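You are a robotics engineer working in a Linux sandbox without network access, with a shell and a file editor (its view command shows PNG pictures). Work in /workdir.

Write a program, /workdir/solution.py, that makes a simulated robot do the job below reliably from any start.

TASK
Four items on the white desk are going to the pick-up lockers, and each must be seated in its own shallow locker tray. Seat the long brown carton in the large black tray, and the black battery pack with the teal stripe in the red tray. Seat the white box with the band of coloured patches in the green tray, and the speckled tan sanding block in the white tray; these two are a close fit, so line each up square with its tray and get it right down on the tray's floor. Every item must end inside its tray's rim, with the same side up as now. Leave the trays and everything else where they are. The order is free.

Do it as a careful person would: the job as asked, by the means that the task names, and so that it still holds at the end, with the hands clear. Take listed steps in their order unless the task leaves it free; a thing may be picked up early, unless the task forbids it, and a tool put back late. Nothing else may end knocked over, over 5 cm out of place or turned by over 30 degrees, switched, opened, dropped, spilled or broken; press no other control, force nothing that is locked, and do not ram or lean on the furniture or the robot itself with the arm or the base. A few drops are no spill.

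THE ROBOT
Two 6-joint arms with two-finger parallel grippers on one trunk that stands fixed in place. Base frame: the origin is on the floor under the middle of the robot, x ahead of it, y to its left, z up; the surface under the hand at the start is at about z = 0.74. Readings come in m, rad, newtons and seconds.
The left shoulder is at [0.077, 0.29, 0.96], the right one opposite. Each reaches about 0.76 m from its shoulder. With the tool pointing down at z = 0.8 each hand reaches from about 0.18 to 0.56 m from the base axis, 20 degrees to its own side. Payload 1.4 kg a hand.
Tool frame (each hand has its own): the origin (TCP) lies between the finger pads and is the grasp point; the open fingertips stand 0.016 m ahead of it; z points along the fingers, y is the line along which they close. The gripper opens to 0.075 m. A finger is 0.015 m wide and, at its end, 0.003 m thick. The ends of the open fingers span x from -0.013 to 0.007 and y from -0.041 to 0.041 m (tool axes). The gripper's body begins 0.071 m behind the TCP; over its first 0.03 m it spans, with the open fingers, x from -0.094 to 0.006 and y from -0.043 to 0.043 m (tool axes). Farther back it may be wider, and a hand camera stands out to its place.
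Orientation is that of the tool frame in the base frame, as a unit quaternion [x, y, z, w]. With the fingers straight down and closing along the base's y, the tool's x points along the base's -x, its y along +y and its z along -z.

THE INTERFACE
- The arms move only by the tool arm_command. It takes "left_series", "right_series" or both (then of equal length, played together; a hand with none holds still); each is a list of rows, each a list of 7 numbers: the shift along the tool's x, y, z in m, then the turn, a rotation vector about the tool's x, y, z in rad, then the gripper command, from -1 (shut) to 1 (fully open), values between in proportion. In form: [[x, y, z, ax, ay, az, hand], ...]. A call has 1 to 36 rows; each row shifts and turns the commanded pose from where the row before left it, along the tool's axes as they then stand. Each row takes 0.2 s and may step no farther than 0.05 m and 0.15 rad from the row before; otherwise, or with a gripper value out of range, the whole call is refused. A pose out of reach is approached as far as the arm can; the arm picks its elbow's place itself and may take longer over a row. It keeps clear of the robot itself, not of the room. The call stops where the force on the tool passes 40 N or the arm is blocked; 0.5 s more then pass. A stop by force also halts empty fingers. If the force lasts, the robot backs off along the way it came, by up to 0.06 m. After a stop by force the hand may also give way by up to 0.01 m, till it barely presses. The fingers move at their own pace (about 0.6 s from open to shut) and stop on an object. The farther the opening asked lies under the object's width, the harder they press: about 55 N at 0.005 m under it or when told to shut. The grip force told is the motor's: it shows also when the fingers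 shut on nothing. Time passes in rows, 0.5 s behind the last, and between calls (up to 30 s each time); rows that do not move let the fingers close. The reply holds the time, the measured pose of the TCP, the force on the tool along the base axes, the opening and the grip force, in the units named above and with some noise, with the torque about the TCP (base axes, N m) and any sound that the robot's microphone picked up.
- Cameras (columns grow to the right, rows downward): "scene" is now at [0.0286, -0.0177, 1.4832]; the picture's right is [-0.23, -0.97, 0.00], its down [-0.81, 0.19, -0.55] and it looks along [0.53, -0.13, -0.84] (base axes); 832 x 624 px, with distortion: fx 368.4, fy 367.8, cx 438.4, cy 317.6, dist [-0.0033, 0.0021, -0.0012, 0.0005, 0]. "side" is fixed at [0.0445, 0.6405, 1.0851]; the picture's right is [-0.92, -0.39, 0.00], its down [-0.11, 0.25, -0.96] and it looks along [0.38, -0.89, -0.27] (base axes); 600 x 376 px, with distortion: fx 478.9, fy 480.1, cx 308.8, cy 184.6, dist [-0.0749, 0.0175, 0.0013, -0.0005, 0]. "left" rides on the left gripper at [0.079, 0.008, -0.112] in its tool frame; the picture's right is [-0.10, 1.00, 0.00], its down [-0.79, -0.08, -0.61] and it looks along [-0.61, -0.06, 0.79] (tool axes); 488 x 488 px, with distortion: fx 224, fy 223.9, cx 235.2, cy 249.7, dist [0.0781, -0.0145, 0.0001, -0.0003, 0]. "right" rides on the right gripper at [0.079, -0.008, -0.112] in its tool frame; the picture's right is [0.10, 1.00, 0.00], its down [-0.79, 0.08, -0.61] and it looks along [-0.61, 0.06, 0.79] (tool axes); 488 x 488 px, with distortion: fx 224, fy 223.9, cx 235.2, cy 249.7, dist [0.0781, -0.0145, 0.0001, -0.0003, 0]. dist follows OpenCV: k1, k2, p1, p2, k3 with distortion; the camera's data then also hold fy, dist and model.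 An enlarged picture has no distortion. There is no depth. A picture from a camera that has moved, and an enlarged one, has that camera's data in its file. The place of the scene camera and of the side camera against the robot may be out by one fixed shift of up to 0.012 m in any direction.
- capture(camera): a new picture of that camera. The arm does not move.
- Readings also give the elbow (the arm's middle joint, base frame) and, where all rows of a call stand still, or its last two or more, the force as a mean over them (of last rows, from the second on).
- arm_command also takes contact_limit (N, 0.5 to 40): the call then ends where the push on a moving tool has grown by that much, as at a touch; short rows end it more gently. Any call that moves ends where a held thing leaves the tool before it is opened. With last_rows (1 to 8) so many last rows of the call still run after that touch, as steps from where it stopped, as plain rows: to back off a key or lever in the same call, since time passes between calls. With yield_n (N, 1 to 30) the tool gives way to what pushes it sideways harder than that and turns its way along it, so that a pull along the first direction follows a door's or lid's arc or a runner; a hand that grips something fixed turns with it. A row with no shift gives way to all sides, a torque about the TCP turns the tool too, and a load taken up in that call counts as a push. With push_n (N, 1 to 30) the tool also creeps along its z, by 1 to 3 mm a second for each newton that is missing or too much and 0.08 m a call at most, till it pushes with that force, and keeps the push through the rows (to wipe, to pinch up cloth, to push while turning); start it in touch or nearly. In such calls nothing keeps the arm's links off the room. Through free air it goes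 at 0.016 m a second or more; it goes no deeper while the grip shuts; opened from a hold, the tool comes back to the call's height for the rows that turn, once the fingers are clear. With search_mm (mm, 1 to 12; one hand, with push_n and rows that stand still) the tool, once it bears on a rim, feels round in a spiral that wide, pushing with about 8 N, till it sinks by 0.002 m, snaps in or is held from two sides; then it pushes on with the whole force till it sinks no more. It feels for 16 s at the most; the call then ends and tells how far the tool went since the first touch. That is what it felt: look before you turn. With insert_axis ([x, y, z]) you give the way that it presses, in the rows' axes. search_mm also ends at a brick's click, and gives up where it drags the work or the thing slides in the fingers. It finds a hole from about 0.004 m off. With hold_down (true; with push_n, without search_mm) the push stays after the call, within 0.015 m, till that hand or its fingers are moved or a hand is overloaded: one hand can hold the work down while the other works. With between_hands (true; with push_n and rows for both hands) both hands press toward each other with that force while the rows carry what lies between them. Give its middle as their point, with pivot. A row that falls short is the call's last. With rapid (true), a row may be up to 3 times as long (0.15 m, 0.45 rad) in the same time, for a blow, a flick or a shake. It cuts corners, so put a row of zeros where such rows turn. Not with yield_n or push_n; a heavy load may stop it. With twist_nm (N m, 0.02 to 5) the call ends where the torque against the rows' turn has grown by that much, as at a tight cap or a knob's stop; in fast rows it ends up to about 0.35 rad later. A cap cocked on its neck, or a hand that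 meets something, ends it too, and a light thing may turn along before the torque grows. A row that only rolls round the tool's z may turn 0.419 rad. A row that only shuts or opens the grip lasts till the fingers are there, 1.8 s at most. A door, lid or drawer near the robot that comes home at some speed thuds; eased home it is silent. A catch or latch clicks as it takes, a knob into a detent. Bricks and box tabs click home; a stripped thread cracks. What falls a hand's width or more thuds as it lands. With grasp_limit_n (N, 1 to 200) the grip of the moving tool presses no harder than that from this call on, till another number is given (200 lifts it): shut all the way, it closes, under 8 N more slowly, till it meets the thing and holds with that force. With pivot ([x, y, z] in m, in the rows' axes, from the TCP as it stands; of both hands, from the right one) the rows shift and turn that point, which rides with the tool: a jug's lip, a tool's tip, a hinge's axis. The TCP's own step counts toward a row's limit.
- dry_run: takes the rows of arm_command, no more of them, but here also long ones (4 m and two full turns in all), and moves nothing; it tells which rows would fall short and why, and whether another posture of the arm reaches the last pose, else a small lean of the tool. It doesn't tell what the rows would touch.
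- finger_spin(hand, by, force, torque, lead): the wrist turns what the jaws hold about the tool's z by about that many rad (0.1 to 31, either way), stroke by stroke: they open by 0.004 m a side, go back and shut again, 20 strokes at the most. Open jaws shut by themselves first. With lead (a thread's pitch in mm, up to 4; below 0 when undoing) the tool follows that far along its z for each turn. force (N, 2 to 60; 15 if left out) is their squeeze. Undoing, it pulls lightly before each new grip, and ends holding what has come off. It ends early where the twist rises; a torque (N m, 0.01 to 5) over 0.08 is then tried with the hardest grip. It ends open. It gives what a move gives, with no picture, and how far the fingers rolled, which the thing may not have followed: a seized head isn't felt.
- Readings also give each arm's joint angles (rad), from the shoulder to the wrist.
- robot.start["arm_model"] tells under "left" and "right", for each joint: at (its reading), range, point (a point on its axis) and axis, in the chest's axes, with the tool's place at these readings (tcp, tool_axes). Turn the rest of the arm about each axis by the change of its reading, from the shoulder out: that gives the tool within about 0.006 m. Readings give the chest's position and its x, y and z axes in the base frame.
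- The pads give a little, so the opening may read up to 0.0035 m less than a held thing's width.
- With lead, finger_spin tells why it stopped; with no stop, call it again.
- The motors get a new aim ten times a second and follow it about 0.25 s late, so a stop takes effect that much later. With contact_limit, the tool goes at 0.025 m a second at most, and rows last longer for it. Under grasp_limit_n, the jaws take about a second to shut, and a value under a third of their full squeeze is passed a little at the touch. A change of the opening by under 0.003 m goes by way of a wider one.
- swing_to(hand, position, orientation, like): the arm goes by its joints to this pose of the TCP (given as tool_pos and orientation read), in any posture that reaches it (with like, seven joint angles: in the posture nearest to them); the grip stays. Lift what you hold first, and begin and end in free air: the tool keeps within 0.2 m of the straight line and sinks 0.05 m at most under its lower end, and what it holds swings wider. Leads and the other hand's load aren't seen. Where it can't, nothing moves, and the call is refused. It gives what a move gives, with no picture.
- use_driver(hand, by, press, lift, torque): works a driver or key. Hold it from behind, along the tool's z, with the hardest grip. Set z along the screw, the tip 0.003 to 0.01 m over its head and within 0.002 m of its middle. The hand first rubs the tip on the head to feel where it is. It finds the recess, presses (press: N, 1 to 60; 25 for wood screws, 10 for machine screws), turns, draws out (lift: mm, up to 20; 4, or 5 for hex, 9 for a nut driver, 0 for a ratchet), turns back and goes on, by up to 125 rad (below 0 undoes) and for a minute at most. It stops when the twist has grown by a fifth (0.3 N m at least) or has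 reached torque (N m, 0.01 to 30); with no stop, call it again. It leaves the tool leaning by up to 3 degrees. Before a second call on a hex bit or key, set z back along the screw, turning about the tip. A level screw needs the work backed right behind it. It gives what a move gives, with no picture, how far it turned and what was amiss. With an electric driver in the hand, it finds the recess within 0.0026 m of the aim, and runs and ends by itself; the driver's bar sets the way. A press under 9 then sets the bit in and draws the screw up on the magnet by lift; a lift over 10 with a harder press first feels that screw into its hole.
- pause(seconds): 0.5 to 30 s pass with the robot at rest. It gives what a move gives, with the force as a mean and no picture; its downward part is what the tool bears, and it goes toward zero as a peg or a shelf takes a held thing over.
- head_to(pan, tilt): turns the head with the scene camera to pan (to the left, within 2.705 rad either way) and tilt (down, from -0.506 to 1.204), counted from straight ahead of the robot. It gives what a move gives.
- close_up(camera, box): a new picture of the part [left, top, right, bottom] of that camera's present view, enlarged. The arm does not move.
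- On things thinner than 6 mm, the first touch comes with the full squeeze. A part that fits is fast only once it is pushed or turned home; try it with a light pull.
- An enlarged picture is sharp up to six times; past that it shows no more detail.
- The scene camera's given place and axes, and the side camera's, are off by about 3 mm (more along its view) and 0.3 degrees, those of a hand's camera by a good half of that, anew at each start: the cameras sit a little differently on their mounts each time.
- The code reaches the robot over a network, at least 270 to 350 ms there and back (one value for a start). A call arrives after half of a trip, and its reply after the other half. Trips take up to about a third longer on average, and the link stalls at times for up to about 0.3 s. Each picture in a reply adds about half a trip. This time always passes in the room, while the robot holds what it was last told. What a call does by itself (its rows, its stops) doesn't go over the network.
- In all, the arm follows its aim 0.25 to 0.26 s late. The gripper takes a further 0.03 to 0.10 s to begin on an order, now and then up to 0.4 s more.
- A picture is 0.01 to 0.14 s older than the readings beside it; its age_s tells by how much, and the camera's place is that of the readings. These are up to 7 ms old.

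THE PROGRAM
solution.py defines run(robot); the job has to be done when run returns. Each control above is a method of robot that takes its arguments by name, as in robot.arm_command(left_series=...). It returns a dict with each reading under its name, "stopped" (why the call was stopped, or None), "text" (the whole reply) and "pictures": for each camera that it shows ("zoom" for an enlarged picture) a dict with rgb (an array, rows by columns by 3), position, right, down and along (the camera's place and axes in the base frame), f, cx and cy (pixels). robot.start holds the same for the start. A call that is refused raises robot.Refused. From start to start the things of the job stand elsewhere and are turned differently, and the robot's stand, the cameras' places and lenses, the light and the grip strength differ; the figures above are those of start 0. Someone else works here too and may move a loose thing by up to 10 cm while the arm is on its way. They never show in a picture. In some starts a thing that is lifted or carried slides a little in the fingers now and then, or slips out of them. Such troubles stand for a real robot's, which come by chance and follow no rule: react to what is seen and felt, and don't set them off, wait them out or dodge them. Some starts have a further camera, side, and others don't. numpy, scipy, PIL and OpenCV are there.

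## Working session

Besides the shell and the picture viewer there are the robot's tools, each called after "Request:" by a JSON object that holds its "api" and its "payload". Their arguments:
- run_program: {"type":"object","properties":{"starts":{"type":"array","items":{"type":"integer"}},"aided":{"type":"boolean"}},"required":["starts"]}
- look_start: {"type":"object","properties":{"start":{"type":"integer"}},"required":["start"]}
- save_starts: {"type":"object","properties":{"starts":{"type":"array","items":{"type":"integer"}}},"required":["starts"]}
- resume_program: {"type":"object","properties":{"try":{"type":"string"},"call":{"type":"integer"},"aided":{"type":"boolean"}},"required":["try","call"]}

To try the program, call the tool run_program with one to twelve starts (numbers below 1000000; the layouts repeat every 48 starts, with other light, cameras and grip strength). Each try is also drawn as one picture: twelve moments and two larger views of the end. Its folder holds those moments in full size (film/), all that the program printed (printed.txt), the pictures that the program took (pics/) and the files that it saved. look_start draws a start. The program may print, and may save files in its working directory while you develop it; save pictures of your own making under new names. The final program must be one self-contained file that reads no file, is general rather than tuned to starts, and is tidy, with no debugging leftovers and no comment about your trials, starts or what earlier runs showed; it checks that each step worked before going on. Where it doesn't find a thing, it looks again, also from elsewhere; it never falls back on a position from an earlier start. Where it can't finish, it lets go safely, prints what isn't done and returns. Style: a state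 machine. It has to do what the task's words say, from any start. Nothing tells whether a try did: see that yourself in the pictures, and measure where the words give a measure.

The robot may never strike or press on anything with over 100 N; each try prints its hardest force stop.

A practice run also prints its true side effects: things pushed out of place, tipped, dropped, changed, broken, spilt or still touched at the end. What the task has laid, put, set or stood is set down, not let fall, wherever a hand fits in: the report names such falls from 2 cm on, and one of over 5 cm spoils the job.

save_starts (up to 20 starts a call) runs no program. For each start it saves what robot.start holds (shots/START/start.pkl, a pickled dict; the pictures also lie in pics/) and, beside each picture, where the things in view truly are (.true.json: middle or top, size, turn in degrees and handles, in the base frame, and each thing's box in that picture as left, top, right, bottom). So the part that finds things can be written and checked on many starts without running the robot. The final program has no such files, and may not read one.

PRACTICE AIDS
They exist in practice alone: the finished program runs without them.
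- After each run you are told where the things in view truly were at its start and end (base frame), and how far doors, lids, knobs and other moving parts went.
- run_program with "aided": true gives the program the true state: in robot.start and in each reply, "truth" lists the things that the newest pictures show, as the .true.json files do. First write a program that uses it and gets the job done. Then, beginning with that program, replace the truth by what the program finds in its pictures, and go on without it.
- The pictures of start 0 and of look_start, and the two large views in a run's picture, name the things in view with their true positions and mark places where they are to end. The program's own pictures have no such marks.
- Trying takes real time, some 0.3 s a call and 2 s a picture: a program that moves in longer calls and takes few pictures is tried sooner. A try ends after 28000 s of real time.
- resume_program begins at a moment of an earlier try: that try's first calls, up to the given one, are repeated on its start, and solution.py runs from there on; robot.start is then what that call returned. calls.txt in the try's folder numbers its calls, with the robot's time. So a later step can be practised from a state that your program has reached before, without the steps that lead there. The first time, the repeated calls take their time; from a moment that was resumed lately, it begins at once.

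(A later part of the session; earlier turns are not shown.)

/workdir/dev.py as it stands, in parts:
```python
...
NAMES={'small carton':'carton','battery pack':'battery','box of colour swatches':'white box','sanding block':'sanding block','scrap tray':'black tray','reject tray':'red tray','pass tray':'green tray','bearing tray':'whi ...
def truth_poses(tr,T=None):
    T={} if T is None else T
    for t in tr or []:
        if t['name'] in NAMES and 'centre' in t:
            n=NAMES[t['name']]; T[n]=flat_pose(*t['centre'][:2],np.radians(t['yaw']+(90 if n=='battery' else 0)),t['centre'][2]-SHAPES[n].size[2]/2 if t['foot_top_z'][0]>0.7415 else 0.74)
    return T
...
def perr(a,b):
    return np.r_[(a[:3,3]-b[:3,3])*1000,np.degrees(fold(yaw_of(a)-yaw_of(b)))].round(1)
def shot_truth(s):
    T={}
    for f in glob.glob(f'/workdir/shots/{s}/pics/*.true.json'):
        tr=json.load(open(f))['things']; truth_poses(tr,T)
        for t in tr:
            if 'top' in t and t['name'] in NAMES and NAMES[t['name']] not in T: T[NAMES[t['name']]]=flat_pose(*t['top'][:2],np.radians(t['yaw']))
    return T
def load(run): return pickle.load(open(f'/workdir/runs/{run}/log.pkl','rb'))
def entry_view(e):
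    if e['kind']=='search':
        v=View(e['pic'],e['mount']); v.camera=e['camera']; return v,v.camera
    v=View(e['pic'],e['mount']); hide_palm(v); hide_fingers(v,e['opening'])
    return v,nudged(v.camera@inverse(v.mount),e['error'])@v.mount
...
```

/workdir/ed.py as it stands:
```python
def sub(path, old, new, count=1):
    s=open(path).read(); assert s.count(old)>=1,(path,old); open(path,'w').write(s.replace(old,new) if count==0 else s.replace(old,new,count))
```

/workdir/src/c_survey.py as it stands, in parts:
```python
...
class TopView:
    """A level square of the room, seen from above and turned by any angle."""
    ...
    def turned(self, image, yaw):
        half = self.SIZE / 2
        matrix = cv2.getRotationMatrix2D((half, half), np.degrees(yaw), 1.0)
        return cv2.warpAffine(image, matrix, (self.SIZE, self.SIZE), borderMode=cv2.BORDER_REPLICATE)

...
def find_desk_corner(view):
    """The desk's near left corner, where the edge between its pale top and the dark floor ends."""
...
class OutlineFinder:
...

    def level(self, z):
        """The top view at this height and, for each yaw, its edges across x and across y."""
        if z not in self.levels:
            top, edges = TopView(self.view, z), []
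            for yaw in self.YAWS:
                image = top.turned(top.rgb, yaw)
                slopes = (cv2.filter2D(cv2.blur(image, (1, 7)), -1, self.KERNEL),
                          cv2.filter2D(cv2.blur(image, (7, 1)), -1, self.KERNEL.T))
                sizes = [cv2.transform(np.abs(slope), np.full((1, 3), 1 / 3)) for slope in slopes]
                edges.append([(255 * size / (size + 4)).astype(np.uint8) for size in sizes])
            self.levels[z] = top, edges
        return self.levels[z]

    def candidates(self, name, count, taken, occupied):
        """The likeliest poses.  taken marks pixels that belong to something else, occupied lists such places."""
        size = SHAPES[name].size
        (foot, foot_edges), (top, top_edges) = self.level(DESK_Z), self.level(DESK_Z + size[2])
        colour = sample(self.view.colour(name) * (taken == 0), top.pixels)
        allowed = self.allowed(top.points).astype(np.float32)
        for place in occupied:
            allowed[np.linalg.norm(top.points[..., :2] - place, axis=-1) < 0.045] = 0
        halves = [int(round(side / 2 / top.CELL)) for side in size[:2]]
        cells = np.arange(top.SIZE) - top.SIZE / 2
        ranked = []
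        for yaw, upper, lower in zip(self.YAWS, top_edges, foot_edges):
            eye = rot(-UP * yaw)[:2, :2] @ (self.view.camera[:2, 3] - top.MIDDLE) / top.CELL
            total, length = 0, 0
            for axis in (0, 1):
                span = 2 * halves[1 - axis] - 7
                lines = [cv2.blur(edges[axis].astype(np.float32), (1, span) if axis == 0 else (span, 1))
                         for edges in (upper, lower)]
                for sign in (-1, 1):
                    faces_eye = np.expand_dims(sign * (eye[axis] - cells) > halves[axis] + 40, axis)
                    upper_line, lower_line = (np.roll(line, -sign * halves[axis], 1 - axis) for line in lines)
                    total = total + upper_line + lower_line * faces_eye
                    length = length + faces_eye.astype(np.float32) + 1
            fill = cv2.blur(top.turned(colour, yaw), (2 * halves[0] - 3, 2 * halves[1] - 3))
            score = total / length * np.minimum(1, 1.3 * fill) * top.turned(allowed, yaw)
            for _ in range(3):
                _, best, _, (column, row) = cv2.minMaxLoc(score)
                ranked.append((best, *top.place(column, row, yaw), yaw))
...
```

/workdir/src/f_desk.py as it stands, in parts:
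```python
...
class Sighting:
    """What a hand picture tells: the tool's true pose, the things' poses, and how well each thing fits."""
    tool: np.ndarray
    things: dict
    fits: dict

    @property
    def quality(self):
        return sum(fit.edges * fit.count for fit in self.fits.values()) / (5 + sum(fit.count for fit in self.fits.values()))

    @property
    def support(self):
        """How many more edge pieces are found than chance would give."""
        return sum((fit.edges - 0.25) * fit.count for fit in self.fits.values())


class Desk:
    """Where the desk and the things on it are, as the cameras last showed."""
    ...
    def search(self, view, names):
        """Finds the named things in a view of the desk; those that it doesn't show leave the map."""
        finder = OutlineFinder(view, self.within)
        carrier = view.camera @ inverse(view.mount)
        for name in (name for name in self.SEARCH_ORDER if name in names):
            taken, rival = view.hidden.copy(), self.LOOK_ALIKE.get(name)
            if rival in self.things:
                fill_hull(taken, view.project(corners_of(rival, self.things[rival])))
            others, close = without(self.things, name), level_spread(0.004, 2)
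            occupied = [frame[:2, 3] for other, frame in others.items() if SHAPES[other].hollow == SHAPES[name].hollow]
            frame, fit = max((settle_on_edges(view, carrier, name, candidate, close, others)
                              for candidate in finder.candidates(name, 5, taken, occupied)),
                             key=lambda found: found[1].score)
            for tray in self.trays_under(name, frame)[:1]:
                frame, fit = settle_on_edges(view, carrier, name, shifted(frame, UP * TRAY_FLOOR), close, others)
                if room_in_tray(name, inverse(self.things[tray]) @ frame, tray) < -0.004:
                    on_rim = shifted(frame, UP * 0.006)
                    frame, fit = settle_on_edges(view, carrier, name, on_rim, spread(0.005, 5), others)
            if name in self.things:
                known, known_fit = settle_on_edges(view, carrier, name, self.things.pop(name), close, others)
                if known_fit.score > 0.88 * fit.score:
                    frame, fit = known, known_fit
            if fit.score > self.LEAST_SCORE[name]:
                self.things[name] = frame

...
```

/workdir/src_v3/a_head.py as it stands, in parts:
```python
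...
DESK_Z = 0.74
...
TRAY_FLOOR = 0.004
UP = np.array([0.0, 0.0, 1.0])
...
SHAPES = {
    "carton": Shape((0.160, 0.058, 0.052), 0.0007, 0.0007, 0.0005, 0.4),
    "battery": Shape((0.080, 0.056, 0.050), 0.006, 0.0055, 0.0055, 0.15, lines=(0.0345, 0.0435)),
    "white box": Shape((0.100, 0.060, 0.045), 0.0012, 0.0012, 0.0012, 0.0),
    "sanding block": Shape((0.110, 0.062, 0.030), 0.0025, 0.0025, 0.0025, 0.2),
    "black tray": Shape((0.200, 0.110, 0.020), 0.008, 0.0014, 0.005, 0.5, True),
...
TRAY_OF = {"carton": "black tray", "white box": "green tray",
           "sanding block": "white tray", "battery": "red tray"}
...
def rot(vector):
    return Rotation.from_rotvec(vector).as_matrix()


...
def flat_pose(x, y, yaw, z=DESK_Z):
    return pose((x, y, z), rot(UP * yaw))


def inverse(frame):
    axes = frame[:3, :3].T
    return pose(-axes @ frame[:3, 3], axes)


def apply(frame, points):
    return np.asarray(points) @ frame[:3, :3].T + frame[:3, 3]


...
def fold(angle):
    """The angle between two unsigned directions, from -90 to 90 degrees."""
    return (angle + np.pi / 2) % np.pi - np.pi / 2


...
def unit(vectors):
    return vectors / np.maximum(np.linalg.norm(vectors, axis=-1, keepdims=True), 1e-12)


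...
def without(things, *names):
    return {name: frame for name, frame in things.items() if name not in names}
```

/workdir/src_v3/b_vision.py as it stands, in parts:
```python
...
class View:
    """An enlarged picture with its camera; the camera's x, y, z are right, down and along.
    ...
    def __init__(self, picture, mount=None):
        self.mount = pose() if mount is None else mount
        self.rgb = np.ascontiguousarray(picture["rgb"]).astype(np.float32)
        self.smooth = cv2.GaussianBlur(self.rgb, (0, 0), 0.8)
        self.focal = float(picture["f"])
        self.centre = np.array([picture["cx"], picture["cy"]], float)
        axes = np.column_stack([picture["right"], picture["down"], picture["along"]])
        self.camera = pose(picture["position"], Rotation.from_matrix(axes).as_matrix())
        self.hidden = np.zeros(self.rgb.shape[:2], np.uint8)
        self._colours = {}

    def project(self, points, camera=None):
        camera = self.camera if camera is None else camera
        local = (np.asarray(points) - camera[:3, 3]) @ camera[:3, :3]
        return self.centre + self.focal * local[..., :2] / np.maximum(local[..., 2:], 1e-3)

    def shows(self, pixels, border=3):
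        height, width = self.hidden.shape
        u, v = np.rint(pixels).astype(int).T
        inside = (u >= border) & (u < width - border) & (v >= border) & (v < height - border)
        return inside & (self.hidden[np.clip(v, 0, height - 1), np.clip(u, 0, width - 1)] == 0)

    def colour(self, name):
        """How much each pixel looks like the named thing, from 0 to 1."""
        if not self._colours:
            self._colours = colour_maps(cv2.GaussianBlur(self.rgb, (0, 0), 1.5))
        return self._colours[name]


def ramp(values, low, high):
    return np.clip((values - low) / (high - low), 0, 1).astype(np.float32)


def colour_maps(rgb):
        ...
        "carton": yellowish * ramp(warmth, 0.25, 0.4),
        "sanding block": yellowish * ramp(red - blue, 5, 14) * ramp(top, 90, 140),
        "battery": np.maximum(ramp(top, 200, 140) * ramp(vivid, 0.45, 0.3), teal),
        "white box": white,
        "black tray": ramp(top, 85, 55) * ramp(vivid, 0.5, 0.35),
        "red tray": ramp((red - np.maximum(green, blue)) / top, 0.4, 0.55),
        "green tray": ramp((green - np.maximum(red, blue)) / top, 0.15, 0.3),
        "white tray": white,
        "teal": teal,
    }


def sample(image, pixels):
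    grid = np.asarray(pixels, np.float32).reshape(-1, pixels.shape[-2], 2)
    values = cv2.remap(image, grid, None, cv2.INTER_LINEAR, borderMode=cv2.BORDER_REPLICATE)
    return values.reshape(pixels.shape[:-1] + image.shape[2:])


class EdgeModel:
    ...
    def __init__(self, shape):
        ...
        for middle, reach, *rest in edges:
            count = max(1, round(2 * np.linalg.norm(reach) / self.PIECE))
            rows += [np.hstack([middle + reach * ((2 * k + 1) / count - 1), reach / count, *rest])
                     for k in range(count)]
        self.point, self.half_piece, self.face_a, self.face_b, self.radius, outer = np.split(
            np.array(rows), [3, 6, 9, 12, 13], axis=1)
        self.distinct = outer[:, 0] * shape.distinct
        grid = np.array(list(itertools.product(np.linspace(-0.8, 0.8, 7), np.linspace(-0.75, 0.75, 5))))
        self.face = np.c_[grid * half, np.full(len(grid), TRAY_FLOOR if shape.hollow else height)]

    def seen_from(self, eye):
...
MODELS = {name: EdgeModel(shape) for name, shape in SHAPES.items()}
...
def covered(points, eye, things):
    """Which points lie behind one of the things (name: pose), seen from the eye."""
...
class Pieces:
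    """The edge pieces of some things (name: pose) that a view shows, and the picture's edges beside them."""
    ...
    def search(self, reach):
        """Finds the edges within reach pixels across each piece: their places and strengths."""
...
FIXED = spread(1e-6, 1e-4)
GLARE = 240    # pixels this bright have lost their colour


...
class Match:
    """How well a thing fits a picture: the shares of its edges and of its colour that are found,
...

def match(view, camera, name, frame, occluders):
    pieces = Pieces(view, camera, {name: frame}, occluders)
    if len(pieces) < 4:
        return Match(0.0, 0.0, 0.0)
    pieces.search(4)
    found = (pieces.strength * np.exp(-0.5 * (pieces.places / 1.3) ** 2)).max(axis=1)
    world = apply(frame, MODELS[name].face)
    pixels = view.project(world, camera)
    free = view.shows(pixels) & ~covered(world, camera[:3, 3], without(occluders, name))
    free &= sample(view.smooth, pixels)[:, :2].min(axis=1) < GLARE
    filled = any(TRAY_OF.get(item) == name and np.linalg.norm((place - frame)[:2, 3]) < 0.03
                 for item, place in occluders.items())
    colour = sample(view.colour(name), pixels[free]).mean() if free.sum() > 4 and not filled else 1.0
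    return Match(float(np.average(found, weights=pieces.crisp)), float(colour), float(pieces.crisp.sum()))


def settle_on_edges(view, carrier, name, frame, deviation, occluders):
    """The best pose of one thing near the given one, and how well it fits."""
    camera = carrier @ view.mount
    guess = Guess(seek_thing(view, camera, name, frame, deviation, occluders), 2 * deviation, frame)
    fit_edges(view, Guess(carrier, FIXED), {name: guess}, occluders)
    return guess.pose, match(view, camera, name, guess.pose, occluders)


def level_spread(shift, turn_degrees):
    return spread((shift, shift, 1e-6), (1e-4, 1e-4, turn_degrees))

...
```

View /workdir/v/a.png

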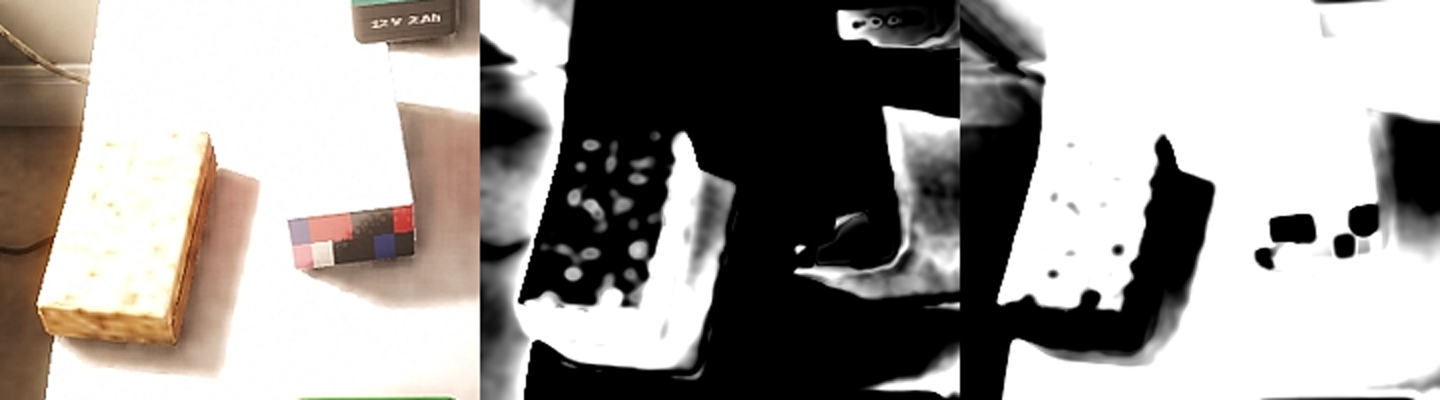

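```bash
cd /workdir && cat > d2.py <<'EOF'
from dev import *
runs=[os.path.basename(d) for d in sorted(glob.glob('runs/01[12]_start*')+glob.glob('runs/009_start*')) if os.path.exists(d+'/log.pkl') and d[5:] not in('011_start19','011_start16')]
rows={n:[] for n in TRAY_OF}
for r in runs:
    L=load(r)
    for n in TRAY_OF:
        out=[]
        ents=[e for e in L if n in e['things'] and not (e['kind']=='look' and e['hold'] is not None)]
        pick=[e for e in ents if e['kind']=='search']; pick=[pick[0],pick[-1]]+[e for e in ents if e['kind']=='look' and e['focus']==n][:1]+[e for e in ents if e['kind']=='look' and e['focus']==n][-1:]
        for e in pick:
            v,c=entry_view(e); f=e['things'][n]; l,w,h=SHAPES[n].size; eye=apply(inverse(f),c[:3,3])
            best=None
            for ax,sg in itertools.product((0,1),(-1,1)):
                half=(l/2,w/2); d=sg*eye[ax]-half[ax]
                if best is None or d>best[0]: best=d,ax,sg
            d,ax,sg=best; u,z=np.meshgrid(np.linspace(-1,1,44),np.linspace(1,0,28)); P=np.zeros(u.shape+(3,)); P[...,ax]=sg*half[ax]; P[...,1-ax]=u*half[1-ax]; P[...,2]=z*h
            out.append(np.pad(sample(v.rgb,v.project(apply(f,P),c))[:,:,::-1].astype('uint8'),((1,1),(1,1),(0,0))))
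        while len(out)<4: out.append(out[0]*0)
        rows[n].append(np.hstack(out))
im=np.hstack([np.pad(np.vstack(rows[n]),((0,0),(0,8),(0,0)),constant_values=255) for n in TRAY_OF])
cv2.imwrite('v/a.png',cv2.resize(im,None,fx=1.7,fy=1.7)); print(runs)
for r in runs[::2]:
    L=load(r); print(r,[ (e['kind'],np.percentile(View(e['pic']).smooth[...,:2].min(axis=2),[90,97,99.7]).round().tolist()) for e in (L[0],[e for e in L if e['kind']=='look' and e['name']=='sanding block'][0])])
EOF
python d2.py
```

```text
['009_start0', '009_start12', '009_start3', '009_start5', '011_start10', '011_start11', '011_start7', '011_start8', '012_start1', '012_start13', '012_start16', '012_start19', '012_start2', '012_start4', '012_start6', '012_start9']
009_start0 [('search', [214.0, 244.0, 247.0]), ('look', [247.0, 254.0, 255.0])]
009_start3 [('search', [212.0, 245.0, 247.0]), ('look', [255.0, 255.0, 255.0])]
011_start10 [('search', [231.0, 254.0, 255.0]), ('look', [242.0, 247.0, 249.0])]
011_start7 [('search', [227.0, 254.0, 255.0]), ('look', [216.0, 223.0, 232.0])]
012_start1 [('search', [248.0, 255.0, 255.0]), ('look', [208.0, 250.0, 255.0])]
012_start16 [('search', [192.0, 226.0, 228.0]), ('look', [240.0, 252.0, 255.0])]
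012_start2 [('search', [217.0, 251.0, 253.0]), ('look', [225.0, 236.0, 238.0])]
012_start6 [('search', [209.0, 241.0, 243.0]), ('look', [194.0, 205.0, 210.0])]
```

View /workdir/v/a.png

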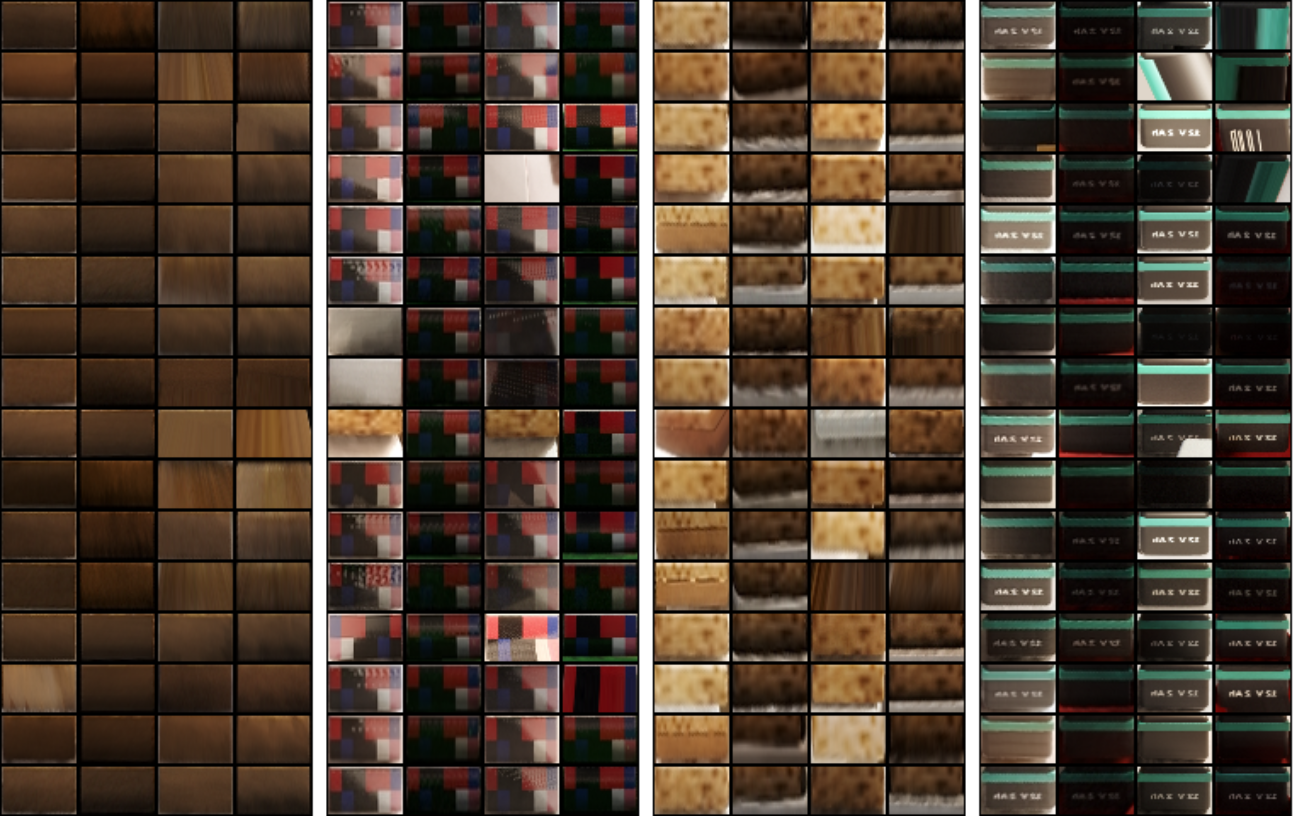

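```bash
cd /workdir && sed -n 1,24p src/c_survey.py && python - <<'EOF'
from ed import sub
V='src/b_vision.py'
sub(V,'''        self._colours = {}

''','''        brightest = np.maximum(np.percentile(self.smooth[::2, ::2, :2], 99.5, axis=(0, 1)), 200)
        self.glare = np.all(self.smooth[..., :2] > brightest - 12, axis=2).astype(np.float32)
        self._colours = {}

''')
sub(V,'''        return self._colours[name]
''','''        return self._colours[name]

    def side_colour(self, name):
        """The same for an item's sides, which keep their colour where glare bleaches its top."""
        return self.colour("carton") if name in ("carton", "sanding block") else 1 - self.colour("carton")
''')
sub(V,'''        "teal": teal,
''','')
sub(V,'''        self.face = np.c_[grid * half, np.full(len(grid), TRAY_FLOOR if shape.hollow else height)]
''','''        self.top = np.c_[grid * half, np.full(len(grid), TRAY_FLOOR if shape.hollow else height)]
        self.sides, self.side_normals = np.stack([(foot + along * reach + UP * 0.7 * height, out)
                                                  for foot, reach, out in walls[:4]
                                                  for along in np.linspace(-0.8, 0.8, 9)], axis=1)
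''')
sub(V,'''GLARE = 240    # pixels this bright have lost their colour
''','')
s=open(V).read(); i=s.index('def match('); j=s.index('def settle_on_edges')
s=s[:i]+'''def match(view, camera, name, frame, occluders):
    pieces, model, eye = Pieces(view, camera, {name: frame}, occluders), MODELS[name], camera[:3, 3]
    if len(pieces) < 4:
        return Match(0.0, 0.0, 0.0)
    pieces.search(4)
    found = (pieces.strength * np.exp(-0.5 * (pieces.places / 1.3) ** 2)).max(axis=1)

    def share(colour, points):
        world = apply(frame, points)
        pixels = view.project(world, camera)
        free = view.shows(pixels) & ~covered(world, eye, without(occluders, name))
        free &= sample(view.glare, pixels) < 0.5 if len(pixels) else False
        return sample(colour, pixels[free]).mean() if free.sum() > 4 else 1.0

    filled = any(TRAY_OF.get(item) == name and np.linalg.norm((place - frame)[:2, 3]) < 0.03
                 for item, place in occluders.items())
    colour, weights = 1.0 if filled else share(view.colour(name), model.top), pieces.crisp
    if name in TRAY_OF:
        facing = np.sum(unit(apply(inverse(frame), eye) - model.sides) * model.side_normals, axis=1) > 0.2
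        colour = min(colour, share(view.side_colour(name), model.sides[facing]))
        bleached = np.minimum(*(sample(view.glare, pieces.pixels + way * pieces.normal) for way in (-4, 4)))
        weights = weights * (1 - 0.65 * bleached)
    return Match(float(np.average(found, weights=weights)), float(colour), float(weights.sum()))


'''+s[j:]
s=s.replace('''        free &= sample(view.glare, pixels) < 0.5 if len(pixels) else False
''','''        free &= sample(view.glare, pixels) < 0.5
''').replace('''    def share(colour, points):
        world = apply(frame, points)
        pixels = view.project(world, camera)
        free = view.shows(pixels) & ~covered(world, eye, without(occluders, name))
        free &= sample(view.glare, pixels) < 0.5
''','''    def share(colour, points, facing=True):
        world = apply(frame, points)
        pixels = view.project(world, camera)
        free = facing & view.shows(pixels) & ~covered(world, eye, without(occluders, name))
        free &= sample(view.glare, pixels) < 0.5
''').replace('model.sides[facing]))','model.sides, facing))')
open(V,'w').write(s)
EOF
cat > sv.py <<'EOF'
# first-survey test on all logged head pictures: python sv.py [run-glob] [max views]
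from dev import *
import sys
from multiprocessing import Pool
np.set_printoptions(precision=1)
def one(r):
    L=load(r); out=[]
    for i,e in enumerate(L[:int(sys.argv[2]) if len(sys.argv)>2 else 1]):
        if e['kind']!='search': break
        T=truth_poses(e.get('truth'))
        for t in e.get('truth') or []:
            if 'top' in t and t['name'] in NAMES and NAMES[t['name']] not in T: T[NAMES[t['name']]]=flat_pose(*t['top'][:2],np.radians(t['yaw']))
        if len(T)<8 and os.path.exists(f"shots/{int(r.split('start')[1])%48}"): T={**shot_truth(int(r.split('start')[1])%48),**T} if int(r.split('start')[1])<48 else T
        v=View(e['pic']); D=Desk(); D.corner=find_desk_corner(v)
        if D.corner is None: out.append(f'{r}/{i} NO CORNER'); continue
        D.search(v,list(SHAPES)); s=f'{r}/{i}'.ljust(14)
        for n in SHAPES:
            if n not in D.things: s+=f' {n[:2]}{n[-2:]}:NONE'; continue
            m=match(v,v.camera,n,D.things[n],D.things); er=perr(D.things[n],T[n]) if n in T else np.zeros(4)
            s+=f' {n[:2]}{n[-2:]}:{m.score:.2f}'+(f'(c{m.colour:.1f})' if m.colour<.6 else '')+(f'BAD{er}' if np.abs(er[:2]).max()>22 or abs(er[3])>4 else '')
        out.append(s)
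    return out
if __name__=='__main__':
    runs=[]; seen=set()
    for d in sorted(glob.glob(f'runs/{sys.argv[1]}_start*/log.pkl'),reverse=True):
        r=d.split('/')[1]
        if r[4:] not in seen: seen.add(r[4:]); runs.append(r)
    with Pool(2) as p:
        for o in p.imap(one,runs): print('\n'.join(o),flush=True)
EOF
```

```text
# ---------------------------------------------------------------- finding things from the head camera

class TopView:
    """A level square of the room, seen from above and turned by any angle."""
    MIDDLE = np.array([0.52, -0.05])
    CELL = 0.002
    SIZE = 400

    def __init__(self, view, z):
        ticks = (np.arange(self.SIZE) - self.SIZE / 2) * self.CELL
        x, y = np.meshgrid(ticks + self.MIDDLE[0], ticks + self.MIDDLE[1])
        self.points = np.stack([x, y, np.full_like(x, z)], axis=-1)
        self.pixels = view.project(self.points)
        self.rgb = sample(cv2.GaussianBlur(view.rgb, (0, 0), 1.0), self.pixels)

    def turned(self, image, yaw):
        half = self.SIZE / 2
        matrix = cv2.getRotationMatrix2D((half, half), np.degrees(yaw), 1.0)
        return cv2.warpAffine(image, matrix, (self.SIZE, self.SIZE), borderMode=cv2.BORDER_REPLICATE)

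    def place(self, column, row, yaw):
        cells = np.array([column - self.SIZE / 2, row - self.SIZE / 2, 0])
        return self.MIDDLE + (rot(UP * yaw) @ cells)[:2] * self.CELL
```

```bash
cd /workdir && python - <<'EOF'
from ed import sub
C='src/c_survey.py'
s=open(C).read(); i=s.index('    def level(self, z):')
s=s[:i]+'''    def level(self, z):
        """The top view at this height and, for each yaw, its edges across x and across y.
        Glare counts as a faint edge, since it may hide one."""
        if z not in self.levels:
            top, edges = TopView(self.view, z), []
            faint = 1.5 * sample(self.view.glare, top.pixels)
            for yaw in self.YAWS:
                image, least = top.turned(top.rgb, yaw), top.turned(faint, yaw)
                slopes = (cv2.filter2D(cv2.blur(image, (1, 7)), -1, self.KERNEL),
                          cv2.filter2D(cv2.blur(image, (7, 1)), -1, self.KERNEL.T))
                sizes = [np.maximum(cv2.transform(np.abs(slope), np.full((1, 3), 1 / 3)), least) for slope in slopes]
                edges.append([(255 * size / (size + 4)).astype(np.uint8) for size in sizes])
            self.levels[z] = top, edges
        return self.levels[z]

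    def candidates(self, name, count, taken, occupied):
        """The likeliest poses.  taken marks pixels that belong to something else, occupied lists such places."""
        view, size, is_item = self.view, SHAPES[name].size, name in TRAY_OF
        (_, foot_edges), (top, top_edges) = self.level(DESK_Z), self.level(DESK_Z + size[2])
        colour = sample(np.maximum(view.colour(name), view.glare * is_item) * (taken == 0), top.pixels)
        side_colour = sample(view.side_colour(name), TopView(view, DESK_Z + 0.6 * size[2]).pixels)
        allowed = self.allowed(top.points).astype(np.float32)
        for place in occupied:
            allowed[np.linalg.norm(top.points[..., :2] - place, axis=-1) < 0.045] = 0
        halves = [int(round(side / 2 / top.CELL)) for side in size[:2]]
        cells = np.arange(top.SIZE, dtype=np.float32) - top.SIZE / 2
        ranked = []
        for yaw, upper, lower in zip(self.YAWS, top_edges, foot_edges):
            eye = rot(-UP * yaw)[:2, :2] @ (view.camera[:2, 3] - top.MIDDLE) / top.CELL
            outline, outline_length, sides, sides_length = 0, 0, 0, 1e-3
            for axis in (0, 1):
                span = 2 * halves[1 - axis] - 7
                lines = [cv2.blur(image.astype(np.float32), (1, span) if axis == 0 else (span, 1))
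                         for image in (upper[axis], lower[axis], top.turned(side_colour, yaw))]
                for sign in (-1, 1):
                    faces_eye = np.expand_dims(sign * (eye[axis] - cells) > halves[axis] + 40, axis).astype(np.float32)
                    upper_line, lower_line, side = (np.roll(line, -sign * halves[axis], 1 - axis) for line in lines)
                    outline, outline_length = outline + upper_line + lower_line * faces_eye, outline_length + faces_eye + 1
                    sides, sides_length = sides + side * faces_eye, sides_length + faces_eye
            fill = cv2.blur(top.turned(colour, yaw), (2 * halves[0] - 3, 2 * halves[1] - 3))
            if is_item:
                fill = np.minimum(fill, 0.25 + sides / sides_length)
            score = outline / outline_length * np.minimum(1, 1.3 * fill) * top.turned(allowed, yaw)
            for _ in range(3):
                _, best, _, (column, row) = cv2.minMaxLoc(score)
                ranked.append((best, *top.place(column, row, yaw), yaw))
                cv2.circle(score, (column, row), 8, 0, -1)
        chosen = []
        for _, x, y, yaw in sorted(ranked, reverse=True):
            if all(np.hypot(x - cx, y - cy) > 0.008 or abs(fold(yaw - cyaw)) > 0.2 for cx, cy, cyaw in chosen):
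                chosen.append((x, y, yaw))
        return [flat_pose(*candidate) for candidate in chosen[:count]]
'''
open(C,'w').write(s)
sub('src/b_vision.py','''    @property
    def score(self):
        return self.edges * min(1.0, 0.4 + self.colour)
''','''    @property
    def score(self):
        return self.edges * min(1.0, 0.4 + self.colour)

    @property
    def certainty(self):
        return self.score * min(1.0, self.count / 25)
''')
sub('src/f_desk.py','key=lambda found: found[1].score)','key=lambda found: found[1].certainty)')
sub('src/f_desk.py','known_fit.score > 0.88 * fit.score','known_fit.certainty > 0.88 * fit.certainty')
sub('src/f_desk.py','if fit.score > self.LEAST_SCORE[name]','if fit.certainty > self.LEAST_SCORE[name]')
EOF
time python sv.py '0*' 1
```

```text
012_start9/0   caon:0.70 bary:0.76 whox:0.73 sack:0.65 blay:0.57 reay:0.69 gray:0.68 whay:0.62
012_start6/0   caon:0.74 bary:0.70 whox:0.74 sack:0.63 blay:0.52 reay:0.59 gray:0.55 whay:0.61
012_start4/0   caon:0.59 bary:0.77 whox:0.72 sack:0.63 blay:0.54 reay:0.67 gray:0.66 whay:0.73
012_start2/0   caon:0.79 bary:0.81 whox:0.71 sack:0.65 blay:0.54 reay:0.69 gray:0.68 whay:0.60
012_start19/0  caon:0.72 bary:0.77 whox:0.72 sack:0.66 blay:0.51 reay:0.65 gray:0.65 whay:0.67
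012_start16/0  caon:0.76 bary:0.78 whox:0.74 sack:0.64 blay:0.52 reay:0.65 gray:0.68 whay:0.64
012_start13/0  caon:0.74 bary:0.74 whox:0.64 sack:0.71 blay:0.48 reay:0.62 gray:0.63 whay:0.61
012_start1/0   caon:0.68 bary:0.78 whox:0.66 sack:0.56 blay:0.54 reay:0.63 gray:0.67 whay:0.63
011_start8/0   caon:0.68 bary:0.71 whox:0.77 sack:0.57 blay:0.49 reay:0.61 gray:0.59 whay:0.59
011_start7/0   caon:0.71 bary:0.76 whox:0.70 sack:0.63(c0.5) blay:0.55 reay:0.61 gray:0.63 whay:0.62
011_start11/0  caon:0.79 bary:0.78 whox:0.68 sack:0.62 blay:0.56 reay:0.66 gray:0.65 whay:0.59
011_start10/0  caon:0.65 bary:0.78 whox:0.70 sack:0.62 blay:0.49 reay:0.58 gray:0.64 whay:0.64
009_start5/0   caon:0.73 bary:0.76 whox:0.76 sack:0.62 blay:0.56 reay:0.65 gray:0.62 whay:0.68
009_start3/0   caon:0.74 bary:0.70 whox:0.69 sack:0.59 blay:0.57 reay:0.66 gray:0.67 whay:0.65
009_start12/0  caon:0.71 bary:0.67(c0.5) whox:0.72 sack:0.57 blay:0.55 reay:0.62 gray:0.66 whay:0.58
009_start0/0   caon:0.78 bary:0.77 whox:0.75 sack:0.62 blay:0.46 reay:0.64 gray:0.61 whay:0.68
real	0m57.685s
user	1m53.299s
sys	0m0.946s
```

```bash
cd /workdir && grep -v ' mv \|^left\|^right' runs/012_start1/out.txt | cut -c1-200 | awk '/^\[2[6-9][0-9] /{f=1} f{print; n++} n>42{exit}'; echo ......; grep -v ' mv \|^left\|^right' runs/012_start1/out.txt | cut -c1-200 | awk '/^\[6[4-9][0-9] /{f=1} f{print; n++} n>22{exit}'
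```

```text
[261 t=480] survey 
   search#53 gray:0.66 reay:0.68 blay:0.53 caon:0.67 bary:0.79 whay:0.61 whox:0.54
   search#54 gray:0.66 reay:0.67 blay:0.56 caon:0.66 bary:0.77 whay:0.58 whox:0.54
   search#55 gray:0.66 reay:0.67 blay:0.53 caon:0.69 bary:0.79 whay:0.56 whox:0.57 sack:0.45
   seated ['carton'] unseen [] hard {'sanding block'}
[270 t=496] choose 
   plan sanding block left lean 10 along 0 z 33 skew 0 spare 185 cost 2.1 
[270 t=496] approach sanding block
   look#56 q=0.56 err [ 2.8 -8.7  9.4]mm [ 3.1 -1.  -2.5]d gray:0.65/111 blay:0.14/8 whay:0.51/38 whox:0.45/60 sack:0.25/55
      lag [ 1.9 -3.5 -3.9] F [-3.7, 1.7, -0.3] w 0.0749 | in tray [-7.2 -5.8  7. ] yaw 0.0 h [2.7 5.7 0.3 3.3] true-mine [159.1  29.5  -7. ]
   plan sanding block left lean 10 along 0 z 33 skew 0 spare 182 cost 2.0 
[275 t=508] descend sanding block
   look#57 q=0.52 err [ 2.7 -6.4 11.5]mm [ 3.7 -1.4 -2.3]d gray:0.63/65 whay:0.58/38 whox:0.37/28 sack:0.26/55
      lag [-5.5 -1.4 -7.1] F [-0.3, -0.2, 1.8] w 0.0749 | in tray [-8.3 -5.6  9.2] yaw -0.8 h [ 8.8 11.1 -0.8  1.6] true-mine [159.1  29.6  -9.1]
   look#58 q=0.52 err [ 2.7 -4.3 11.6]mm [ 3.4 -1.4 -2.2]d gray:0.61/43 whay:0.65/16 sack:0.28/51
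      lag [-5.1 -1.1 -6.6] F [-0.4, -0.6, 2.8] w 0.0749 | in tray [-7.7 -5.3  8. ] yaw -1.2 h [ 7.8  9.8 -1.9  0.2] true-mine [158.6  29.   -7.9]
[287 t=524] grasp sanding block
   width 0.002 50.9
[289 t=529] withdraw sanding block
[295 t=538] survey 
   search#59 gray:0.66 reay:0.66 blay:0.54 caon:0.68 bary:0.78 whay:0.71(MOVED 34) whox:0.53
   search#60 gray:0.67 reay:0.67 blay:0.56 caon:0.66 bary:0.76 whay:0.70 whox:0.53
   search#61 gray:0.66 reay:0.66 blay:0.53 caon:0.66 bary:0.78 whay:0.72 whox:0.56
   seated ['carton'] unseen ['sanding block'] hard set()
[306 t=556] choose 
   plan battery left lean 55 along -15 z 34 skew 7 spare 21 cost 9.2 
[306 t=556] approach battery
   look#62 q=0.49 err [ 1.6 -1.4  4.1]mm [ 1.6 -0.8 -1.9]d bary:0.54/55
      lag [-0.9 -1.1 -7.3] F [-7.5, 3.7, -0.1] w 0.0751
   plan battery left lean 55 along -15 z 34 skew 7 spare 18 cost 9.6 
[312 t=573] descend battery
   look#63 q=0.49 err [3.5 0.5 3.6]mm [ 2.1 -0.9 -1.5]d bary:0.53/67
      lag [ -4.5  -2.4 -14. ] F [-3.4, 2.6, 1.8] w 0.0751
   look#64 q=0.41 err [ 1.9 -0.3  5.8]mm [ 1.6 -1.  -1.5]d bary:0.45/43
      lag [-14.7   5.  -61.8] F [-5.9, 1.8, 13.4] w 0.0751
[330 t=600] recover battery
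[331 t=601] withdraw battery
[337 t=609] survey 
   search#65 gray:0.65 reay:0.68 blay:0.55 caon:0.68 bary:0.73 whay:0.72 whox:0.54
   search#66 gray:0.66 reay:0.68 blay:0.54 caon:0.66 bary:0.69 whay:0.69 whox:0.56
   search#67 gray:0.66 reay:0.68 blay:0.53 caon:0.65 bary:0.75 whay:0.70 whox:0.55
   seated ['carton'] unseen ['sanding block'] hard set()
[348 t=629] choose 
......
[640 t=1134] lower sanding block
   look#118 q=0.57 err [-1.6  3.2  5.4]mm [-0.1 -2.8  3. ]d gray:0.55/41 reay:0.60/30 whox:0.75/15
      lag [-1.6 -0.2 -8.1] F [-0.6, 0.5, 3.7] w 0.0614 hold [-0.1 -1.7 30.9] d [ 0. -0. -0.]mm [ 0.1 -0.  -0.1]d
[643 t=1137] release sanding block
[648 t=1145] inspect sanding block
   look#119 q=0.61 err [-0.2  3.   3.8]mm [ 0.8 -2.9  3. ]d gray:0.56/43 reay:0.61/38 blay:0.59/81 caon:0.64/42 sack:0.63/55 whox:0.74/33
      lag [4.  2.5 6.2] F [1.8, 0.1, -1.3] w 0.0751
[651 t=1148] survey 
   search#120 gray:0.57 reay:0.64 blay:0.52 caon:0.71 bary:0.78 sack:0.52 whay:0.72 whox:0.75
   seated ['carton', 'white box'] unseen [] hard set()
[654 t=1156] choose 
   plan sanding block right lean 35 along -10 z 33 skew 0 spare 149 cost 7.8 
[654 t=1156] approach sanding block
   look#121 q=0.63 err [-2.6  5.4  2.1]mm [ 1.  -1.2  2.8]d gray:0.70/23 reay:0.64/82 blay:0.67/92 caon:0.70/89 bary:0.76/14 sack:0.61/55 whox:0.67/11
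      lag [ 5.1  0.3 -2.7] F [-2.3, -1.8, -0.5] w 0.0751
   plan sanding block right lean 35 along 0 z 33 skew 0 spare 157 cost 7.6 
[661 t=1185] descend sanding block
   look#122 q=0.66 err [-1.6  4.3  2.7]mm [ 0.6 -1.2  2.3]d gray:0.58/15 reay:0.71/69 blay:0.63/69 caon:0.72/60 sack:0.64/55
      lag [ 0.5 -1.3 -4.5] F [0.2, 0.1, 2.2] w 0.0751
   look#123 q=0.63 err [-2.5  5.5  2.5]mm [ 0.5 -1.3  2.5]d gray:0.51/14 reay:0.73/34 blay:0.63/55 caon:0.70/48 sack:0.41/43
      lag [3.3 5.5 4. ] F [0.1, 1.7, -1.3] w 0.0751
[669 t=1196] grasp sanding block
   width 0.0612 40.0
```

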